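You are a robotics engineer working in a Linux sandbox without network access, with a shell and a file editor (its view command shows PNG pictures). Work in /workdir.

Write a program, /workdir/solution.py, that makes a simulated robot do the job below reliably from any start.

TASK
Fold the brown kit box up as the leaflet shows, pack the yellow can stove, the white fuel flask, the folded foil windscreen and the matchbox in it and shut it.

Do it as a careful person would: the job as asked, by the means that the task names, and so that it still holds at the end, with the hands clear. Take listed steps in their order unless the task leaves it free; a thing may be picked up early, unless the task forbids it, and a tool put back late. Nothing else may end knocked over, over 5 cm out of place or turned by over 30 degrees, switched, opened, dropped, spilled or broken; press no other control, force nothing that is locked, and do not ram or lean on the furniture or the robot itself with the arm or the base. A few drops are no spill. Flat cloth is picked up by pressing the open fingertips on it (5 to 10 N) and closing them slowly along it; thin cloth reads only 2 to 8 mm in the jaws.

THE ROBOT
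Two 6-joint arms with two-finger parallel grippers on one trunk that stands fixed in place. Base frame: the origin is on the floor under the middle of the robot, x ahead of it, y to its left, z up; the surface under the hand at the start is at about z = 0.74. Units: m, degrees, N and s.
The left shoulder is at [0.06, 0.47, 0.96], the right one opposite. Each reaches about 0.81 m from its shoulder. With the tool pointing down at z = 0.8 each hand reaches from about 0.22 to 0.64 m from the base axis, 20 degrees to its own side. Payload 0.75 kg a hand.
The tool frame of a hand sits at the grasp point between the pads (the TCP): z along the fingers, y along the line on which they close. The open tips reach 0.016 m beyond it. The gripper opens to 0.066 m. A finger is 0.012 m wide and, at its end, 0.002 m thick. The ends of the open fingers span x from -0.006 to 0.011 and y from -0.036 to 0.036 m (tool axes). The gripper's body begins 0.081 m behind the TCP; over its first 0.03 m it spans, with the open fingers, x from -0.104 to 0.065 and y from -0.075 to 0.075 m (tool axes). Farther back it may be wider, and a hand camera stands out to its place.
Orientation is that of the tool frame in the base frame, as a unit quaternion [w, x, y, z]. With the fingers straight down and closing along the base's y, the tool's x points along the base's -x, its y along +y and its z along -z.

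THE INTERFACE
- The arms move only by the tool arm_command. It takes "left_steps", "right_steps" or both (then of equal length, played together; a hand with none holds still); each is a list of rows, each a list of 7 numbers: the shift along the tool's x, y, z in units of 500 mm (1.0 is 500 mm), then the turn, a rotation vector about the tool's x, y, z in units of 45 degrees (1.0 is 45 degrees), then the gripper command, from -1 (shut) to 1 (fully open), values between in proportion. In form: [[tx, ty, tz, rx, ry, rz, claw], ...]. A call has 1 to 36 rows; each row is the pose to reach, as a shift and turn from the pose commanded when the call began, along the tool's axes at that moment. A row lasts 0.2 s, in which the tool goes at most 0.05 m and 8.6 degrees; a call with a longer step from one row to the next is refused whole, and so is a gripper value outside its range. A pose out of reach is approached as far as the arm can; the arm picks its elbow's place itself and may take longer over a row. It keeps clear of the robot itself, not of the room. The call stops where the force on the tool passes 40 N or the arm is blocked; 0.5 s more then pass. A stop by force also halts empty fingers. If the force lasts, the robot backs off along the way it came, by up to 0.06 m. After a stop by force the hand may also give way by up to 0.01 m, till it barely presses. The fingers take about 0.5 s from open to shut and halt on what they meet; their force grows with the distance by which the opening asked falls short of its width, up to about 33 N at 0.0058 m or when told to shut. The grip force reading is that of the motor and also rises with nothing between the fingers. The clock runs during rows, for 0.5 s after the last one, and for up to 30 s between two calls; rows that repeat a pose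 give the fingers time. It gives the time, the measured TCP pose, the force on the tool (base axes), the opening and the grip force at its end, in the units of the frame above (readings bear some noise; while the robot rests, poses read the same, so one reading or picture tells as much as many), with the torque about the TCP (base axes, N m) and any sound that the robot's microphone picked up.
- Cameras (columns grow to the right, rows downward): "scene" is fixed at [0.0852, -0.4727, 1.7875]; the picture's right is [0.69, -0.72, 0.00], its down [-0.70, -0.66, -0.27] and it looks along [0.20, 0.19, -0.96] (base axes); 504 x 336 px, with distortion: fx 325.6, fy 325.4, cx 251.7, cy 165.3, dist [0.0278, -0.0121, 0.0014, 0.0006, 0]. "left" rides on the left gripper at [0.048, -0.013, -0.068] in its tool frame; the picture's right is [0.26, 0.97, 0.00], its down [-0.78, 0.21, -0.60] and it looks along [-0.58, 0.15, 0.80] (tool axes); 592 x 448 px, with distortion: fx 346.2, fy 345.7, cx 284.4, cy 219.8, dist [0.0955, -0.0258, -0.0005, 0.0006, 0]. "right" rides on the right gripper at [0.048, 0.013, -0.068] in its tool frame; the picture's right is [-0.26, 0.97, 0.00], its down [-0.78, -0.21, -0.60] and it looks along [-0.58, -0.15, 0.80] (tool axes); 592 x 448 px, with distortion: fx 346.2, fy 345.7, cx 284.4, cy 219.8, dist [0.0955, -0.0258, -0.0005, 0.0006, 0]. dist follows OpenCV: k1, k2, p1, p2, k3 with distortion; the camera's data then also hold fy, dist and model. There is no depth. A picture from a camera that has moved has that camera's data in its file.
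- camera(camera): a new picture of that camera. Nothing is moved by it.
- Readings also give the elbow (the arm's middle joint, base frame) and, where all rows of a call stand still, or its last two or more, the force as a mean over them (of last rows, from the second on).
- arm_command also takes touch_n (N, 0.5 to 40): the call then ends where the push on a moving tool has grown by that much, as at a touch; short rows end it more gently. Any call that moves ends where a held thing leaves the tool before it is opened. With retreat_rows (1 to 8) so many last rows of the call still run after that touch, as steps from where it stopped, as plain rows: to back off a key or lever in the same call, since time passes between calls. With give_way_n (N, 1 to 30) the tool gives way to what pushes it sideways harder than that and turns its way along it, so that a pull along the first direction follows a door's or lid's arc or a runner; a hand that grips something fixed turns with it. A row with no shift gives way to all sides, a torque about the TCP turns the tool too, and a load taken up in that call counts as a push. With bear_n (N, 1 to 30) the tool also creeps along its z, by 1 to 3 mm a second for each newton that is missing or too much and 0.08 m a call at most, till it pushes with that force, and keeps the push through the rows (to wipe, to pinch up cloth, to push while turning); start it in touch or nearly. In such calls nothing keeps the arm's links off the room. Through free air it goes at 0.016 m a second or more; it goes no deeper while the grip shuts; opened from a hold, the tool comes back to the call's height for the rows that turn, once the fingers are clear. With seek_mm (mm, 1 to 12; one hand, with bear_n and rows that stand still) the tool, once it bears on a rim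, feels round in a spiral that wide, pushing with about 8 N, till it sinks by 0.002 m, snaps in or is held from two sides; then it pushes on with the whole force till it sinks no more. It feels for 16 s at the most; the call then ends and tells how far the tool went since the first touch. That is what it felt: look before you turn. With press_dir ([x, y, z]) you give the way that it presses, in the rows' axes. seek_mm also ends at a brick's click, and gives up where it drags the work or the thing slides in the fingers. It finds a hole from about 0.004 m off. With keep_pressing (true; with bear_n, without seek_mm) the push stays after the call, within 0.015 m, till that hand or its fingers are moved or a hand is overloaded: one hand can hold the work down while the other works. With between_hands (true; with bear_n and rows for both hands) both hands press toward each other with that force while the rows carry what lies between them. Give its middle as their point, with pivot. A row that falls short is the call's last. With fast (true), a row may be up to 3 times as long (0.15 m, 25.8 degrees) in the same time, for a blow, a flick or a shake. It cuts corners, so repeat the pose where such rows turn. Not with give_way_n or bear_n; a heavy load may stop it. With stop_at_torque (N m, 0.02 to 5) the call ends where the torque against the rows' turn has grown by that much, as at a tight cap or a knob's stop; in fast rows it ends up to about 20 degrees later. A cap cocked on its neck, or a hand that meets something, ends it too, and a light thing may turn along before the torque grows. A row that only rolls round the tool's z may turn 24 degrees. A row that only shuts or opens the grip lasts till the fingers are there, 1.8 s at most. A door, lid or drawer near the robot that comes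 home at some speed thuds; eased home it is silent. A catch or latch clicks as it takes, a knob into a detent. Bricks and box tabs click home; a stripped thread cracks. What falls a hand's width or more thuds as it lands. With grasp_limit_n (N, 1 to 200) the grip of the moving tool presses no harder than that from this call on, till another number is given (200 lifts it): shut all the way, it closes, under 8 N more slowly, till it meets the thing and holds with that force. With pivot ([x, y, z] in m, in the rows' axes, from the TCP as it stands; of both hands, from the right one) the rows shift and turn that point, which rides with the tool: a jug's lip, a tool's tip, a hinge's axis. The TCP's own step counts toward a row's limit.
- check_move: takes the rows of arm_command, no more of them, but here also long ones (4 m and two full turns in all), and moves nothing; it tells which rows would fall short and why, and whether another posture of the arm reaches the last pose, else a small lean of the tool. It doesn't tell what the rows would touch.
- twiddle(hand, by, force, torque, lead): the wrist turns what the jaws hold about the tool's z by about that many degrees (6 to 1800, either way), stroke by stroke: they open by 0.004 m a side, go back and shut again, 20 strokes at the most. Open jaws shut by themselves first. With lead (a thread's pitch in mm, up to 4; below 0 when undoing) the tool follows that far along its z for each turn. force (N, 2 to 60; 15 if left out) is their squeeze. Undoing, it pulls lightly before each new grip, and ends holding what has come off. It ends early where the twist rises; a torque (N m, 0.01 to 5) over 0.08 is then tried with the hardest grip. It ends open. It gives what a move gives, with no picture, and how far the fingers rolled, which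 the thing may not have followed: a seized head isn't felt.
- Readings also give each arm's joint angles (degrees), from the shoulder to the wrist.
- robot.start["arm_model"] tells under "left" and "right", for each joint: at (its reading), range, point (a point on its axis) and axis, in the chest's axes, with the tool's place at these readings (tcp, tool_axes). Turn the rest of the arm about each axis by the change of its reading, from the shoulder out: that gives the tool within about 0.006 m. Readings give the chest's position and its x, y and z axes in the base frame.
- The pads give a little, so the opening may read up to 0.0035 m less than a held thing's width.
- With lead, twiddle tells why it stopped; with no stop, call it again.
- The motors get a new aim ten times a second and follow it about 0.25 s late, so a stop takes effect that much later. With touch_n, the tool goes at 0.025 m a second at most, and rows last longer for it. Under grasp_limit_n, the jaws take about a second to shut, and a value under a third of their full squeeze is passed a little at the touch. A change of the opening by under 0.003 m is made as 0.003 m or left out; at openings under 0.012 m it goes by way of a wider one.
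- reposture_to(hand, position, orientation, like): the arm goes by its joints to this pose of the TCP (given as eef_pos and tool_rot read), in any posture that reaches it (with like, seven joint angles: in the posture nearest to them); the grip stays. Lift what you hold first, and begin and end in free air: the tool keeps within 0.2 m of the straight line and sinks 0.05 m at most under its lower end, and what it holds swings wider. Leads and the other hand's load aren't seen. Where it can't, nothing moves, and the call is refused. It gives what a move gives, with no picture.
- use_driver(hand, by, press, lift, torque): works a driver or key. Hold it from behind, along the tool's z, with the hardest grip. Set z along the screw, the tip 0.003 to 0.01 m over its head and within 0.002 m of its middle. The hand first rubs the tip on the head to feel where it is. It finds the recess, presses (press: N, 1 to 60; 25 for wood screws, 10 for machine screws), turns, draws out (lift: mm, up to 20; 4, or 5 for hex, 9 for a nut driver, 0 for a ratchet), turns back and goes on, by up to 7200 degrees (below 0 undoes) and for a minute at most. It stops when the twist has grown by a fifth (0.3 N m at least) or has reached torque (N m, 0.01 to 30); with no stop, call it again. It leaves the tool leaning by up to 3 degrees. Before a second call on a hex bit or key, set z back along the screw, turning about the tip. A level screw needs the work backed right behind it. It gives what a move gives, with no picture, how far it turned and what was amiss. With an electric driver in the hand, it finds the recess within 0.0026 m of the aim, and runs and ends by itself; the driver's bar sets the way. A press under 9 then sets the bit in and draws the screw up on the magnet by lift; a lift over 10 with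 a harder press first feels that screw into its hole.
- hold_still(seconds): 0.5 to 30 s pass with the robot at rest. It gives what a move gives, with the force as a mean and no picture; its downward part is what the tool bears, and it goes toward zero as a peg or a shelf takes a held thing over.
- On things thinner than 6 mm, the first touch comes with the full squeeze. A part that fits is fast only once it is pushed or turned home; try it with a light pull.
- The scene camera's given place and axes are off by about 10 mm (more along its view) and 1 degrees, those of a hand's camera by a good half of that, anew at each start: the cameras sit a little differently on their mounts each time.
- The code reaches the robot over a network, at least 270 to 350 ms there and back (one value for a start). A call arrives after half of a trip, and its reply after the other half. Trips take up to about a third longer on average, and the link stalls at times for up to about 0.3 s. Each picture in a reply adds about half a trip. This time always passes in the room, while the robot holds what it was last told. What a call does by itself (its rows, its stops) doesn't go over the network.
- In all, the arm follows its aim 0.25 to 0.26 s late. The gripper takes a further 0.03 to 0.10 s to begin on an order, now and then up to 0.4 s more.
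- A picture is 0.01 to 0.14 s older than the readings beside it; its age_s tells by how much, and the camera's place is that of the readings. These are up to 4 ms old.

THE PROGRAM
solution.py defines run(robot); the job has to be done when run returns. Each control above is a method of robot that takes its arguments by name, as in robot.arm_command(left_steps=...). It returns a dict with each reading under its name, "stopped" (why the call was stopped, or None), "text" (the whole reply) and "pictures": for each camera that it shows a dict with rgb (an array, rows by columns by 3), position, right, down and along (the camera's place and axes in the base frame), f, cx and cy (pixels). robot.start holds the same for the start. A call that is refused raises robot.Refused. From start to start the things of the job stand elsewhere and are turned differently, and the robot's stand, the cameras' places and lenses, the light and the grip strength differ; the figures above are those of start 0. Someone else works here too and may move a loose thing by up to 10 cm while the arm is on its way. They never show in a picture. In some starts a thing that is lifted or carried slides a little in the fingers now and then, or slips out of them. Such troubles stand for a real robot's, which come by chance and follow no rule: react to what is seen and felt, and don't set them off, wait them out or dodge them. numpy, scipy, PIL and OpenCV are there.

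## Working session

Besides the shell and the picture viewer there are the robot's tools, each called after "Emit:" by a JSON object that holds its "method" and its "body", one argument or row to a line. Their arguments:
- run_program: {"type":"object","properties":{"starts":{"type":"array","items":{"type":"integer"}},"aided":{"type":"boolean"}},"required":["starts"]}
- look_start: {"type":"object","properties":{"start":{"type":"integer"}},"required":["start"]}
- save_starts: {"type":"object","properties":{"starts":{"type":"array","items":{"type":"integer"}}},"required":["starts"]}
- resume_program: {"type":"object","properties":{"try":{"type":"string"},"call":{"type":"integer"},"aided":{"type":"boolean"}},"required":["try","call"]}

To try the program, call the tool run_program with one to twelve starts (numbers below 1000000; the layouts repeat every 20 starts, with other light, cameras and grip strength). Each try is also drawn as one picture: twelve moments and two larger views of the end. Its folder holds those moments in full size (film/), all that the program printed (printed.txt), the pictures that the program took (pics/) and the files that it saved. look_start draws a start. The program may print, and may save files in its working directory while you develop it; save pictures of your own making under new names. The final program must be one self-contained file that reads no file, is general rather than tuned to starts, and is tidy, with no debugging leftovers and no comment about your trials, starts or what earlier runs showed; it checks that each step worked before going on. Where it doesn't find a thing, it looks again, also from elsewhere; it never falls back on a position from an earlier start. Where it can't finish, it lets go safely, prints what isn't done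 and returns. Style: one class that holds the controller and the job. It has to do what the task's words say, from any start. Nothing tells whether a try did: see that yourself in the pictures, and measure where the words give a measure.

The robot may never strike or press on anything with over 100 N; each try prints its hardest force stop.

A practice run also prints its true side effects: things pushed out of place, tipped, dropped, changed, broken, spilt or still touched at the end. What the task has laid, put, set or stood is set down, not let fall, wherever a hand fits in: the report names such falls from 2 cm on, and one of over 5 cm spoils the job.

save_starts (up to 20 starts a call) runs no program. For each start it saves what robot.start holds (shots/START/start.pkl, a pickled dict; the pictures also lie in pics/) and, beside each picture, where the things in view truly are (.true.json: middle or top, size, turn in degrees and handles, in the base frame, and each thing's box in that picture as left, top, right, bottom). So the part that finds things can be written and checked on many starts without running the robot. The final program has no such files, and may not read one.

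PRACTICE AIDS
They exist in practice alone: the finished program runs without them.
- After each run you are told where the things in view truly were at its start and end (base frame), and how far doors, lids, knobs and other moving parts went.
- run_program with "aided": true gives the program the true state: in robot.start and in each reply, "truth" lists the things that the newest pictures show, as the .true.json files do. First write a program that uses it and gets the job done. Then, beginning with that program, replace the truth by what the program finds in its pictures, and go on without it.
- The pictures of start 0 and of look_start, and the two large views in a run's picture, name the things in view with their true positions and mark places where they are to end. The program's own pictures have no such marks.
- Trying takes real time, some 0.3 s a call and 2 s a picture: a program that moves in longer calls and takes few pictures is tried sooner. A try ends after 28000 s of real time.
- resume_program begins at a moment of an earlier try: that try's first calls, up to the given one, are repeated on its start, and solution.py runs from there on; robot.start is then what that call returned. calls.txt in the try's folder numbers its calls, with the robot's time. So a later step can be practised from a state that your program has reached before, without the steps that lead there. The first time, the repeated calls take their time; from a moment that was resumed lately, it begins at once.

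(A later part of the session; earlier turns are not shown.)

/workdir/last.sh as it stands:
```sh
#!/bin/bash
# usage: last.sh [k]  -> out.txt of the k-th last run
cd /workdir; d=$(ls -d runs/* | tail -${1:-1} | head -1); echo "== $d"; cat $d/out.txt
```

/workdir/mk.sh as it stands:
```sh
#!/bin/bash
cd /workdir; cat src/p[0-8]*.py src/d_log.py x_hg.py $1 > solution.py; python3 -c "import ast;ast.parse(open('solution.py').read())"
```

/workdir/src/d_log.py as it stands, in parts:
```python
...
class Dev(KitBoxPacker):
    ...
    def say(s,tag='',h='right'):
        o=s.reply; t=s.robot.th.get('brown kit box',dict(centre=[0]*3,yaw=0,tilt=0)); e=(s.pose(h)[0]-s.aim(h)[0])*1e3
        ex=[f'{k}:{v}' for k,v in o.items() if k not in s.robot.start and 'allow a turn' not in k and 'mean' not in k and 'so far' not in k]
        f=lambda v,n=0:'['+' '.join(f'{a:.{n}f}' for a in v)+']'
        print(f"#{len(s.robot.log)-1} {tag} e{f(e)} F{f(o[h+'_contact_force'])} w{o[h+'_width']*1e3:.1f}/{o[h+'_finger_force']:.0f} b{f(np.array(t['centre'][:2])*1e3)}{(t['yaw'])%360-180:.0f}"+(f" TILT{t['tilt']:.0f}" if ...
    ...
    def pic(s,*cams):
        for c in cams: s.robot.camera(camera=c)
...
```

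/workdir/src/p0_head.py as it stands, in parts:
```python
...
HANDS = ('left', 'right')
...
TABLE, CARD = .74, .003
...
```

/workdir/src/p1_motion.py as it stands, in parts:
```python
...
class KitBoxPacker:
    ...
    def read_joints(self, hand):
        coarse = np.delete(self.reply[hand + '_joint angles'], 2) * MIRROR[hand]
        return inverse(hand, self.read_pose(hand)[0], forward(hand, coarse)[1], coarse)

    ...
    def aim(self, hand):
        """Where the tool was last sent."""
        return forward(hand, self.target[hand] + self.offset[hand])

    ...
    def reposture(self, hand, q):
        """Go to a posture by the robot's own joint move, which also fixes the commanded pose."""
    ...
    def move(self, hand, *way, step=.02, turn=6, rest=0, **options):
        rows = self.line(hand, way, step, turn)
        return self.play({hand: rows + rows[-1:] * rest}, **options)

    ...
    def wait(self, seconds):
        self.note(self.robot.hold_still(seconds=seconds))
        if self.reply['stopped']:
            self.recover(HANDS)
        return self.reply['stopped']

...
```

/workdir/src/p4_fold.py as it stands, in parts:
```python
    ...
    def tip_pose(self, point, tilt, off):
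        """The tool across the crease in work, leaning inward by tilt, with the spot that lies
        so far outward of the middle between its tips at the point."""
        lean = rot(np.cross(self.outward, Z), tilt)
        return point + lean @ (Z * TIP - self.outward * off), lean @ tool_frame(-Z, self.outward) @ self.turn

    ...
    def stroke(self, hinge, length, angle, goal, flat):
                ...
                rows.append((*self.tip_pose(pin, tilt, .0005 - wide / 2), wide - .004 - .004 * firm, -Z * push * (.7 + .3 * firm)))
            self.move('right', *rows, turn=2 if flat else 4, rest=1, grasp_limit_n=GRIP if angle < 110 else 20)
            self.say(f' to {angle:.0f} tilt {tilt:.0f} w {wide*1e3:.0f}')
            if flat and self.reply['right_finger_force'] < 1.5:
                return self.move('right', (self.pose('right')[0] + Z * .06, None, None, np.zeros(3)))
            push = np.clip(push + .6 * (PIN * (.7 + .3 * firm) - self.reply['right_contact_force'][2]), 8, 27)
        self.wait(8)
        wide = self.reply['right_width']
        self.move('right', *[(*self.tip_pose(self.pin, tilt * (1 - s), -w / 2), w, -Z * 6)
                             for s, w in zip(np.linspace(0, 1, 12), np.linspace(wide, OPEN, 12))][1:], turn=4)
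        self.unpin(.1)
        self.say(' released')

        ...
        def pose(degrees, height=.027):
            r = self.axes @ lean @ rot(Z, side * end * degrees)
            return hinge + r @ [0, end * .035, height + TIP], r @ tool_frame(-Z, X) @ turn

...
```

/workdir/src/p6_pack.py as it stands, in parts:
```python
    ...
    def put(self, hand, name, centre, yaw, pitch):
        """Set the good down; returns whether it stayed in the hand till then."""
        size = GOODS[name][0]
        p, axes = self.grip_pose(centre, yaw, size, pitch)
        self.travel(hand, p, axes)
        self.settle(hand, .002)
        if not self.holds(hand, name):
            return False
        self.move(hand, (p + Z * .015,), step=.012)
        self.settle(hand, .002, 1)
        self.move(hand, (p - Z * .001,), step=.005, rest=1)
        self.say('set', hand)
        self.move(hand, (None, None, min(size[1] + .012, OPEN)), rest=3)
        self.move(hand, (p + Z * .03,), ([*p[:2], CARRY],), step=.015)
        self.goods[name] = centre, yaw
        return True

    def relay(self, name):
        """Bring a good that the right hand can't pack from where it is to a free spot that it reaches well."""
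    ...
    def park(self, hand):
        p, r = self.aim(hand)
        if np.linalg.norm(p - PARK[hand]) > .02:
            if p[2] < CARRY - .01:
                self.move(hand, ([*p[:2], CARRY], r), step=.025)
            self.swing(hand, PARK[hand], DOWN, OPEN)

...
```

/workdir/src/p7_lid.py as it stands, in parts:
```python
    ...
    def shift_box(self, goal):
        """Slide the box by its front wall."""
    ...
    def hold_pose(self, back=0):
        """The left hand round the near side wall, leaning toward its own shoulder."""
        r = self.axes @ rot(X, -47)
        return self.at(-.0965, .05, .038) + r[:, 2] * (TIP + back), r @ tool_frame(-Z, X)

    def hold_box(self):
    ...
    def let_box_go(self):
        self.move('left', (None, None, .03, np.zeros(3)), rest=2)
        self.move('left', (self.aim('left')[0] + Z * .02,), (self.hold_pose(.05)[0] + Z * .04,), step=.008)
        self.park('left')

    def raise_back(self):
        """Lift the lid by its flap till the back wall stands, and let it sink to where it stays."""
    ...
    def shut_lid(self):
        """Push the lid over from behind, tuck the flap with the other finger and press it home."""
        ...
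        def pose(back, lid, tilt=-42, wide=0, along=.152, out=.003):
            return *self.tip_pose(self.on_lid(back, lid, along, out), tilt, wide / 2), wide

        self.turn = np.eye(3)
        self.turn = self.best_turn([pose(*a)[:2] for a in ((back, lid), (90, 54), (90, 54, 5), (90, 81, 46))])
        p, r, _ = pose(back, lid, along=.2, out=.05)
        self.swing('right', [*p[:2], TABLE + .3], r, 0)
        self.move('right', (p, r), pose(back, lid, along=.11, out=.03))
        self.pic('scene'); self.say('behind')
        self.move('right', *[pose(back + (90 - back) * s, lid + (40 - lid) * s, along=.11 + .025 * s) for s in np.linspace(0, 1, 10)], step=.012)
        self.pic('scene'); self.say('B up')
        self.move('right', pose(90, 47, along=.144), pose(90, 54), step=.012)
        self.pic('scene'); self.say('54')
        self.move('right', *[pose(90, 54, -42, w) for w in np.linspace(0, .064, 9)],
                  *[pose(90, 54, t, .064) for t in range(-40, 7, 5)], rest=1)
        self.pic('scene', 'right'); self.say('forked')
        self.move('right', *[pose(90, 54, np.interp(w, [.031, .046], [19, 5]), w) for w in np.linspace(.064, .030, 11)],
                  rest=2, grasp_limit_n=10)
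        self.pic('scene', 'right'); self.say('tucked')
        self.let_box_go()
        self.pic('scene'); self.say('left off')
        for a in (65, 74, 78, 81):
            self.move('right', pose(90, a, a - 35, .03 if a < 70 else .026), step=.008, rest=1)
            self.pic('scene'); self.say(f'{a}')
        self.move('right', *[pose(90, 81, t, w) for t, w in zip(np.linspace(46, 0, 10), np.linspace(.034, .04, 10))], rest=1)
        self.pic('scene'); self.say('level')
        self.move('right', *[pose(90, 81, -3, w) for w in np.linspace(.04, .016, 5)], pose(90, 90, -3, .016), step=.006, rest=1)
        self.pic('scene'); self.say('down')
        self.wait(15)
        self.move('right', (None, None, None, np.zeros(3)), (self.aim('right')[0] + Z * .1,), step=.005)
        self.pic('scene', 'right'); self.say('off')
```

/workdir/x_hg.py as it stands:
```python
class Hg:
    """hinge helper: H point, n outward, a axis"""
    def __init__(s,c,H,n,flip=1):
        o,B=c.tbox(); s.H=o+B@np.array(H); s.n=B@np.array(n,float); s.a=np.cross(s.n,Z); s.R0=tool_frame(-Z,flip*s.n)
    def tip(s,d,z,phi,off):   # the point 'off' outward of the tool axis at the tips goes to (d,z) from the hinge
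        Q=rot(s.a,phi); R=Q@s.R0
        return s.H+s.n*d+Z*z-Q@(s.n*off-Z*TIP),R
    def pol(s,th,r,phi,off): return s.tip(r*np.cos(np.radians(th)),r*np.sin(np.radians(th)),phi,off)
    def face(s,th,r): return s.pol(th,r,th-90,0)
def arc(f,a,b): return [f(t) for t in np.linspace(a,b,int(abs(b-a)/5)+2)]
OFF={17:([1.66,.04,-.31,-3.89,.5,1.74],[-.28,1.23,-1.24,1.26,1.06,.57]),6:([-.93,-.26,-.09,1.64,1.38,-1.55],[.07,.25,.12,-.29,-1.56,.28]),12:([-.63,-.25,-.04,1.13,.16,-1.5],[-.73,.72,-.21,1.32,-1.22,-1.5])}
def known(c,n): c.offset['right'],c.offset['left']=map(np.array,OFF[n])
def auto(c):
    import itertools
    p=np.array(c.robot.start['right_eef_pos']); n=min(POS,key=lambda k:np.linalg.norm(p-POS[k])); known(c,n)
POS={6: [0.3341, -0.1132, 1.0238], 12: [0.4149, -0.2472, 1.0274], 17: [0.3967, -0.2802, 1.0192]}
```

```bash
cd /workdir && python3 - <<'E'
s=open('src/p4_fold.py').read()
s=s.replace("""        self.move('right', *[(*self.tip_pose(self.pin, tilt * (1 - s), -w / 2), w, -Z * 6)
""","""        self.move('right', (None, None, None, -Z * 8),
                  *[(*self.tip_pose(self.pin, tilt * (1 - s), -w / 2), w, -Z * 6)
""")
open('src/p4_fold.py','w').write(s)
s=open('src/p7_lid.py').read()
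s=s.replace("""        self.move('left', (None, None, .03, np.zeros(3)), rest=2)
        self.move('left', (self.aim('left')[0] + Z * .02,), (self.hold_pose(.05)[0] + Z * .04,), step=.008)
        self.park('left')
""","""        self.move('left', (None, None, .03, np.zeros(3)), (None,), (self.aim('left')[0] + Z * .02,),
                  (self.hold_pose(.05)[0] + Z * .04,), (self.hold_pose(.12)[0] + Z * .04,), step=.012)
""")
a=s.index("        self.move('right', *[pose(90, 54, np.interp"); b=s.index("        self.move('right', *[pose(90, 81, t, w)")
s=s[:a]+'''        self.move('right', *[pose(90, 54, np.interp(w, [.033, .046], [19, 5]), w) for w in np.linspace(.064, .033, 11)],
                  rest=1, grasp_limit_n=10)
        self.say('tucked')
        self.let_box_go()
        self.say('left off')
        self.move('right', *[pose(90, a, a - 35, np.interp(a, [54, 72], [.03, .021]), np.interp(a, [54, 72], [.152, .158]))
                             for a in range(57, 82, 3)], step=.012, rest=1)
        self.pic('scene', 'right'); self.say('in')
        if self.pose('right')[0][2] - self.aim('right')[0][2] > .008:
            self.move('right', *[pose(90, a, a - 35, .04) for a in (75, 65, 54)], pose(back, lid, wide=.04, along=.2, out=.05))
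            return False
        self.park('left')
'''+s[b:]
s=s.rstrip()+"\n        return True\n"
s=s.replace("""self.pic('scene'); self.say('behind')""","self.say('behind')")
open('src/p7_lid.py','w').write(s)
E
cat > e27.py <<'E'
def job(c):
    known(c,6); c.tips=lambda t:None
    for h in HANDS: c.reposture(h,c.read_joints(h))
    c.shift_box(np.array([.37,-.272,TABLE])); c.park('right'); c.hold_box(); c.raise_back(); c.shut_lid(); c.park('right')
    c.pic('scene','right'); c.robot.shown={}; c.say('end')
    c.wait(30); c.wait(30); c.pic('scene','right'); c.robot.shown={}; c.say('end')
E
./mk.sh e27.py
```

```text
(no output)
```

Emit:
{"method": "resume_program", "body": {
  "try": "097_start6",
  "call": 1144,
  "aided": true
}}

```text
start 6: the program ran to its end; ended at 2422 s after 71 calls; force stops 1, the hardest at 48 N; side effects: none; picture: runs/098_start6/film.png
truly, at the start (base frame, m): brown kit box middle [0.315, -0.181, 0.741], turned -174.0 degrees; yellow can stove middle [0.43, 0.078, 0.772], turned 160.0 degrees; brown kit box inside top [0.315, -0.183, 0.743], turned -174.0 degrees; white fuel flask middle [0.424, 0.177, 0.761], turned 160.0 degrees; folded foil windscreen middle [0.453, 0.256, 0.758], turned 160.0 degrees; matchbox middle [0.35, 0.108, 0.757], turned -110.0 degrees; kit goods board middle [0.422, 0.172, 0.75], turned 160.0 degrees; brown kit box front wall middle [0.302, -0.059, 0.741], turned to -0.0 degrees (shut 90.0, open 0.0); brown kit box wall top middle [0.298, -0.029, 0.741], turned to -0.0 degrees (shut 90.0, open 0.0); brown kit box left side middle [0.438, -0.168, 0.741], turned to 0.0 degrees (shut 90.0, open 0.0); brown kit box left front ear middle [0.424, -0.046, 0.741], turned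 to -0.0 degrees (shut 90.0, open 0.0); brown kit box inner wall middle [0.295, 0.0, 0.741], turned to -0.0 degrees (shut 90.0, open 0.0); brown kit box right side middle [0.193, -0.195, 0.741], turned to 0.0 degrees (shut 90.0, open 0.0); brown kit box right front ear middle [0.179, -0.073, 0.741], turned to -0.0 degrees (shut 90.0, open 0.0); brown kit box back wall middle [0.329, -0.304, 0.741], turned to -0.0 degrees (shut 90.0, open 0.0); brown kit box left back ear middle [0.451, -0.29, 0.741], turned to 0.0 degrees (shut 90.0, open 0.0)
truly, at the end (base frame, m): brown kit box middle [0.374, -0.282, 0.741], turned -179.0 degrees; yellow can stove middle [0.326, -0.321, 0.766], turned 33.0 degrees; white fuel flask middle [0.411, -0.32, 0.755], turned -180.0 degrees; folded foil windscreen middle [0.409, -0.239, 0.752], turned -180.0 degrees; matchbox middle [0.32, -0.242, 0.751], turned -180.0 degrees; brown kit box back wall middle [0.374, -0.379, 0.768], turned to 89.8 degrees (shut 90.0, open 0.0); brown kit box lid middle [0.374, -0.287, 0.796], turned to 89.5 degrees (shut 90.0, open 0.0); brown kit box right lid wing middle [0.285, -0.284, 0.775], turned to 98.3 degrees (shut 90.0, open 0.0); kit goods board middle [0.422, 0.172, 0.75], turned 160.0 degrees; brown kit box right side middle [0.277, -0.283, 0.768], turned to 89.2 degrees (shut 90.0, open 0.0); brown kit box left side middle [0.47, -0.281, 0.768], turned to 89.2 degrees (shut 90.0, open 0.0); brown kit box wall top middle [0.373, -0.189, 0.795], turned to 81.3 degrees (shut 90.0, open 0.0); brown kit box lid flap middle [0.373, -0.196, 0.775], turned to 90.6 degrees (shut 90.0, open 0.0); brown kit box inner wall middle [0.373, -0.193, 0.769], turned to 97.8 degrees (shut 90.0, open 0.0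); brown kit box front wall middle [0.373, -0.185, 0.768], turned to 89.5 degrees (shut 90.0, open 0.0); brown kit box left front ear middle [0.44, -0.188, 0.768], turned to 89.6 degrees (shut 90.0, open 0.0)
truly, parts that move: brown kit box front wall turns from 90 (shut) to 0 (open) degrees: -0 at the start, -0.1 to 92.3 on the way, 89.5 at the end; brown kit box wall top turns from 90 (shut) to 0 (open) degrees: -0 at the start, -0 to 85.3 on the way, 81.3 at the end; brown kit box left side turns from 90 (shut) to 0 (open) degrees: 0 at the start, 0 to 143.2 on the way, 89.2 at the end; brown kit box left front ear turns from 90 (shut) to 0 (open) degrees: -0 at the start, -14.9 to 141.1 on the way, 89.6 at the end; brown kit box inner wall turns from 90 (shut) to 0 (open) degrees: -0 at the start, -0 to 152.2 on the way, 97.8 at the end; brown kit box right side turns from 90 (shut) to 0 (open) degrees: 0 at the start, 0 to 148.5 on the way, 89.2 at the end; brown kit box right front ear turns from 90 (shut) to 0 (open) degrees: -0 at the start, -28.9 to 136.2 on the way, 89.6 at the end; brown kit box back wall turns from 90 (shut) to 0 (open) degrees: -0 at the start, -3.5 to 90.5 on the way, 89.8 at the end
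```

```bash
cd /workdir && ./last.sh | cut -c1-150
```

```text
== runs/098_start6
#11 shifted e[-2 -0 -6] F[0 -1 -6] w33.9/0 b[370 -274]0 F=90 T=82 I=98 SR=90 SL=90 eLF=90 eLB=82  
#22 holding e[3 -1 4] F[-4 9 11] w1.9/24 b[370 -275]0 eRB=81 wR=98  
#29 raised 40 e[-1 -2 -2] F[-7 -3 -0] w2.2/12 b[370 -275]0 L=22 wL=90 fl=93  
#31 raised 76 e[-0 -2 -2] F[-7 -7 -2] w2.2/12 b[371 -274]1 SR=89 eRB=86 L=26 fl=62  
#33 raised 112 e[-1 -0 -1] F[-6 -8 1] w2.6/12 b[371 -274]1 SL=89 B=85 fl=30  
#38 released e[1 -1 -2] F[0 -1 -5] w30.4/0 b[371 -274]1 eRB=84 L=9 fl=71  
#42 behind e[-1 -2 -2] F[1 -2 3] w0.0/12 b[371 -274]1 B=36 fl=79  
#44 B up e[1 -3 -3] F[2 -3 3] w0.0/12 b[371 -274]1 L=39 fl=71  
#46 54 e[1 -3 -3] F[-7 -4 1] w0.0/12 b[371 -274]1 L=54  
#49 forked e[0 -1 -2] F[-7 -7 -0] w64.3/0 b[371 -274]1   
#50 tucked e[-0 2 -1] F[-6 -6 2] w33.0/0 b[371 -274]1 L=63 fl=104  
#51 left off e[-0 2 -1] F[-5 -5 1] w33.3/1 b[371 -275]0   
#54 in e[0 0 0] F[-7 -9 1] w24.3/4 b[372 -277]1 L=67 fl=119   oached as far as the arm can:row 4 (row 4: the arm would meet the other arm
#57 level e[3 4 2] F[7 7 -3] w38.7/0 b[373 -279]1 L=80 fl=96  
#59 down e[3 5 4] F[1 1 4] w17.3/0 b[374 -282]1 B=90 L=89 fl=91  
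#63 off e[1 5 2] F[-1 -0 -6] w17.6/0 b[374 -282]1   
#67 end e[0 0 0] F[-2 0 2] w65.9/0 b[374 -282]1 F=90 T=81 I=98 SR=89 SL=89 eLF=90 B=90 L=90 wR=98 fl=91  
#71 end e[-1 -1 -2] F[-0 1 0] w65.9/0 b[374 -282]1 F=90 T=81 I=98 SR=89 SL=89 eLF=90 B=90 L=90 wR=98 fl=91  
```

```bash
cd /workdir && wc -l src/*.py && cat src/p0_head.py src/p1_motion.py
```

```text
   63 src/d_log.py
  110 src/p0_head.py
  168 src/p1_motion.py
  209 src/p4_fold.py
  109 src/p5_front.py
  148 src/p6_pack.py
  107 src/p7_lid.py
  914 total
"""Fold a roll-end mailer box, pack four goods in it and shut it."""
import re

import cv2
import numpy as np
from scipy.ndimage import gaussian_filter1d
from scipy.spatial.transform import Rotation

# ---- arms: waist, shoulder, elbow, forearm roll, wrist pitch, tool roll (degrees)
HANDS = ('left', 'right')
SHOULDER = {'left': np.array([.06, .47, .96]), 'right': np.array([.06, -.47, .96])}
MIRROR = {'left': np.array([-1, 1, 1, -1, 1, -1]), 'right': np.ones(6)}
UPPER, FORE, HAND = np.hypot(.06, .3), .3, .1998
BEND = np.degrees(np.arctan2(.06, .3))
Q_LOW = np.array([-170, -95, 24, -168, -100, -168])
Q_HIGH = np.array([170, 67, 172, 168, 122, 168])
FRICTION = np.array([.2, .52, .5, .14, .15, .3])     # how far each joint trails its command
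STIFFNESS = np.array([1.4, 4.5, 4., .4, .8, .3])     # N m per degree
OPEN, TIP = .066, .0165
TABLE, CARD = .74, .003
WORK_PLACE = np.array([.415, -.385, TABLE])
MEETING_PLACE = np.array([.374, -.279, TABLE])       # where both hands reach the box
MAX_TILT, PIN, GRIP, DRAG = 42, 23, 10, .00025
CARRY = TABLE + .105
FORK = .055                                          # where along the front wall the right hand works
PARK = {'left': np.array([.33, .30, .96]), 'right': np.array([.36, -.47, .96])}
# length, width and height of each good, and the force to grip it with
GOODS = {'stove': ((.058, .058, .045), 10), 'flask': ((.086, .046, .024), 8),
         'windscreen': ((.095, .04, .018), 4), 'matchbox': ((.053, .036, .017), 4)}
BERTHS = {'stove': (-.05, -.038), 'flask': (.036, -.04), 'windscreen': (.032, .04), 'matchbox': (-.054, .04)}
DOWN = np.diag([-1., 1., -1.])
X, Y, Z = np.eye(3)


def rot(axis, degrees):
    c, s = np.cos(np.radians(degrees)), np.sin(np.radians(degrees))
    x, y, z = axis
    k = np.array([[0, -z, y], [z, 0, -x], [-y, x, 0]])
    return np.eye(3) + s * k + (1 - c) * k @ k


def from_rotvec(v):
    return Rotation.from_rotvec(v).as_matrix()


def to_rotvec(m):
    return Rotation.from_matrix(m).as_rotvec()


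def unit(v):
    return np.asarray(v, float) / np.linalg.norm(v)


def tool_frame(along, closing):
    """Tool axes from the direction of the fingers and the line on which they close."""
    z = unit(along)
    y = unit(closing - z * np.dot(closing, z))
    return np.array([np.cross(y, z), y, z]).T


def links(hand, q):
    """Tool pose, and a point and the axis of each joint."""
    a = rot(Z, q[0])
    elbow = SHOULDER[hand] + a @ rot(Y, q[1]) @ [.06, 0, .3]
    b = a @ rot(Y, q[1] + q[2] - 90)
    wrist = elbow + b[:, 0] * FORE
    c = b @ rot(X, q[3]) @ rot(Y, q[4])
    axes = c @ rot(X, q[5]) @ rot(Y, 90)
    return (wrist + axes[:, 2] * HAND, axes,
            np.array([SHOULDER[hand], SHOULDER[hand], elbow, wrist, wrist, wrist]),
            np.array([a[:, 2], a[:, 1], a[:, 1], b[:, 0], c[:, 1], c[:, 0]]))


def forward(hand, q):
    return links(hand, q)[:2]


def inverse(hand, p, axes, near=None):
    """Joint angles for a tool pose; a pose beyond reach shows as a straight elbow."""
    w = p - axes[:, 2] * HAND - SHOULDER[hand]
    d = np.clip(np.linalg.norm(w), .02, UPPER + FORE - 1e-5)
    waist = np.degrees(np.arctan2(w[1], w[0]))
    inner = np.degrees(np.arccos((UPPER ** 2 + FORE ** 2 - d * d) / (2 * UPPER * FORE)))
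    lift = np.degrees(np.arccos((UPPER ** 2 + d * d - FORE ** 2) / (2 * UPPER * d)))
    shoulder = 90 - np.degrees(np.arctan2(w[2], np.hypot(w[0], w[1]))) - lift - BEND
    elbow = 180 - inner + BEND
    m = (rot(Z, waist) @ rot(Y, shoulder + elbow - 90)).T @ axes @ rot(Y, -90)
    wrist = np.degrees([np.arctan2(m[1, 0], -m[2, 0]), np.arccos(np.clip(m[0, 0], -1, 1)),
                        np.arctan2(m[0, 1], m[0, 2])])
    if near is not None:
        both = np.array([wrist, wrist * [1, -1, 1] + [180, 0, 180]])
        both = (both - near[3:] + 180) % 360 - 180 + near[3:]
        wrist = both[np.abs(both - near[3:]).sum(1).argmin()]
    return np.array([waist, shoulder, elbow, *wrist])


def joint_margin(q):
    return np.minimum(q - Q_LOW, Q_HIGH - q).min(-1)


def gravity_sag(hand, q):
    """How far the joints hang below their command."""
    _, axes, points, joint_axes = links(hand, q)
    masses = [((points[1] + points[2]) / 2, .8, 1), ((points[2] + points[3]) / 2, .9, 2),
              (points[3] + axes[:, 2] * .09, .9, 5)]
    torque = np.array([sum(joint_axes[j] @ np.cross(c - points[j], -9.8 * m * Z)
                           for c, m, last in masses if j <= last) for j in range(6)])
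    return torque * [0, .08, .15, .7, .25, 0]


class Trouble(Exception):
    """A step did not work."""


class KitBoxPacker:
    def __init__(self, robot):
        self.robot = robot
        self.reply = robot.start
        self.offset = {h: np.zeros(6) for h in HANDS}    # true joint angles less their readings
        self.command, self.target, self.lag, self.trim, self.push, self.opening = {}, {}, {}, {}, {}, {}
        self.clicks = 0
        self.adrift = set(HANDS)                         # hands whose commanded pose is known only roughly
        for hand in HANDS:
            self.resync(hand)
            self.opening[hand] = OPEN

    # ------------------------------------------------------------------ motion
    def read_pose(self, hand):
        w, x, y, z = self.reply[hand + '_tool_rot']
        return np.array(self.reply[hand + '_eef_pos']), Rotation.from_quat([x, y, z, w]).as_matrix()

    def read_joints(self, hand):
        coarse = np.delete(self.reply[hand + '_joint angles'], 2) * MIRROR[hand]
        return inverse(hand, self.read_pose(hand)[0], forward(hand, coarse)[1], coarse)

    def pose(self, hand):
        """Where the tool truly is."""
        return forward(hand, self.read_joints(hand) + self.offset[hand])

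    def aim(self, hand):
        """Where the tool was last sent."""
        return forward(hand, self.target[hand] + self.offset[hand])

    def resync(self, hand):
        self.command[hand] = self.read_pose(hand)
        self.target[hand] = self.read_joints(hand)
        self.lag[hand], self.trim[hand], self.push[hand] = np.zeros(6), np.zeros(6), np.zeros(3)

    def recover(self, hands):
        """After a stop the robot holds the hands about where they are."""
        for hand in hands:
            self.resync(hand)
            self.adrift.add(hand)

    def reposture(self, hand, q):
        """Go to a posture by the robot's own joint move, which also fixes the commanded pose."""
        p, axes = forward(hand, q)
        x, y, z, w = Rotation.from_matrix(axes).as_quat()
        self.reply = self.robot.reposture_to(hand=hand, position=list(p), orientation=[w, x, y, z],
                                             like=list(np.insert(q * MIRROR[hand], 2, 0)))
        self.resync(hand)
        self.command[hand] = p, axes
        self.adrift.discard(hand)

    def line(self, hand, way, step, turn):
        """Rows (joints, opening, push) through the poses of way; None keeps a value."""
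        (p0, r0), q = self.aim(hand), self.target[hand] + self.offset[hand]
        opening, push0, rows = self.opening[hand], self.push[hand], []
        for point in way:
            p, r, wide, push = (*point, None, None, None)[:4]
            p, r = p0 if p is None else np.asarray(p, float), r0 if r is None else r
            opening = opening if wide is None else wide
            push = push0 if push is None else np.asarray(push, float)
            v = to_rotvec(r0.T @ r)
            n = int(max(np.linalg.norm(p - p0) / step, np.degrees(np.linalg.norm(v)) / turn,
                        np.linalg.norm(push - push0) / 4)) + 1
            for s in np.arange(1, n + 1) / n:
                q = inverse(hand, p0 + s * (p - p0), r0 @ from_rotvec(s * v), q)
                rows.append((q - self.offset[hand], opening, push0 + s * (push - push0)))
            p0, r0, push0 = p, r, push
        return rows

    def commanded(self, hand, q, push):
        """The pose to command so that the joints come to rest at q and the tips push as asked."""
        self.lag[hand] = np.clip(self.lag[hand] + 4 * (q - self.target[hand]), -FRICTION, FRICTION)
        self.target[hand], self.push[hand] = q, push
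        p, axes, points, joint_axes = links(hand, q)
        torque = (joint_axes * np.cross(p + axes[:, 2] * TIP - points, push)).sum(1)
        return forward(hand, q + self.lag[hand] + self.trim[hand] - gravity_sag(hand, q) + torque / STIFFNESS)

    def play(self, rows, carrying=False, **options):
        """Send rows (a list for each hand); returns why the robot stopped early, or None.
        Card that slips in the fingers is no reason to stop, unless something is being carried."""
        count = max(map(len, rows.values()))
        queue = {}
        for hand, own in rows.items():
            if min(joint_margin(q) for q, _, _ in own) < -4:
                raise Trouble(f'a move is beyond the reach of the {hand} arm')
            own = own + own[-1:] * (count - len(own))
            queue[hand] = [(*self.commanded(hand, q, push), wide) for q, wide, push in own]
        queue = self.subdivide(queue)
        while next(iter(queue.values())):
            steps = {}
            for hand, poses in queue.items():
                p0, r0 = self.command[hand]
                steps[hand] = [[*(r0.T @ (p - p0) / .5), *np.degrees(to_rotvec(r0.T @ r)) / 45,
                                float(np.clip(2 * wide / OPEN - 1, -1, 1))] for p, r, wide in poses[:36]]
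            n = min(next((i for i, row in enumerate(own) if np.linalg.norm(row[3:6]) > 3.6), 36)
                    for own in steps.values())
            self.note(self.robot.arm_command(**{h + '_steps': own[:n] for h, own in steps.items()}, **options))
            stopped = self.reply['stopped']
            slipped = stopped and not carrying and re.search(r'row (\d+).*left the tool', stopped)
            n = int(slipped[1]) if slipped else n
            for hand, poses in queue.items():
                *self.command[hand], self.opening[hand] = poses[:n][-1]
                del poses[:n]
            if slipped:
                left = 1 + len(next(iter(queue.values())))
                for hand in HANDS:
                    queue[hand] = ([(*self.command[hand], self.opening[hand])] * left + queue.get(hand, []))[-left:]
                    self.command[hand] = self.read_pose(hand)
                    self.adrift.add(hand)
                queue = self.subdivide(queue)
            elif stopped or any('out of reach' in key for key in self.reply):
                self.recover(HANDS if stopped else queue)
                return stopped or 'out of reach'
        return None

    def subdivide(self, queue):
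        """Split the rows that are longer than the robot takes."""
        out = {hand: [] for hand in queue}
        before = {hand: self.command[hand] for hand in queue}
        for row in zip(*queue.values()):
            steps = {hand: (p - before[hand][0], to_rotvec(before[hand][1].T @ r), wide)
                     for hand, (p, r, wide) in zip(queue, row)}
            n = 1 + int(max(max(np.linalg.norm(d) / .048, np.linalg.norm(v) / .146) for d, v, _ in steps.values()))
            for hand, (d, v, wide) in steps.items():
                p0, r0 = before[hand]
                out[hand] += [(p0 + d * s, r0 @ from_rotvec(v * s), wide) for s in np.arange(1, n + 1) / n]
                before[hand] = out[hand][-1][:2]
        return out

    def move(self, hand, *way, step=.02, turn=6, rest=0, **options):
        rows = self.line(hand, way, step, turn)
        return self.play({hand: rows + rows[-1:] * rest}, **options)

    def swing(self, hand, p, axes, opening=None):
        """Go to a pose along a straight line in joint space."""
        q0, q1 = self.target[hand], inverse(hand, np.asarray(p, float), axes) - self.offset[hand]
        p0, r0 = forward(hand, q0)
        n = 1 + int(max(np.abs(q1 - q0).max() / 7, np.linalg.norm(p - p0) / .04))
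        wide = self.opening[hand] if opening is None else opening
        stopped = self.play({hand: [(q0 + (q1 - q0) * s, wide, np.zeros(3)) for s in np.arange(1, n + 1) / n]})
        if hand in self.adrift:
            self.reposture(hand, q1)
        return stopped

    def settle(self, hand, tolerance=.001, tries=3):
        """In free air, work off what the tool is left off its aim by the joints' friction."""
        for _ in range(tries):
            miss = self.target[hand] - self.read_joints(hand)
            if np.linalg.norm(self.aim(hand)[0] - self.pose(hand)[0]) < tolerance:
                break
            off = np.abs(miss) > .04
            turned = off & (miss * self.lag[hand] < 0)
            self.trim[hand] += np.where(off & ~turned, miss, 0)
            self.lag[hand] = np.where(off, np.sign(miss) * FRICTION, self.lag[hand])
            self.move(hand, (None,), rest=1)

    def wait(self, seconds):
        self.note(self.robot.hold_still(seconds=seconds))
        if self.reply['stopped']:
            self.recover(HANDS)
        return self.reply['stopped']

    def note(self, reply):
        self.reply = reply
        self.clicks += str(reply.get('heard')).count('click')
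```

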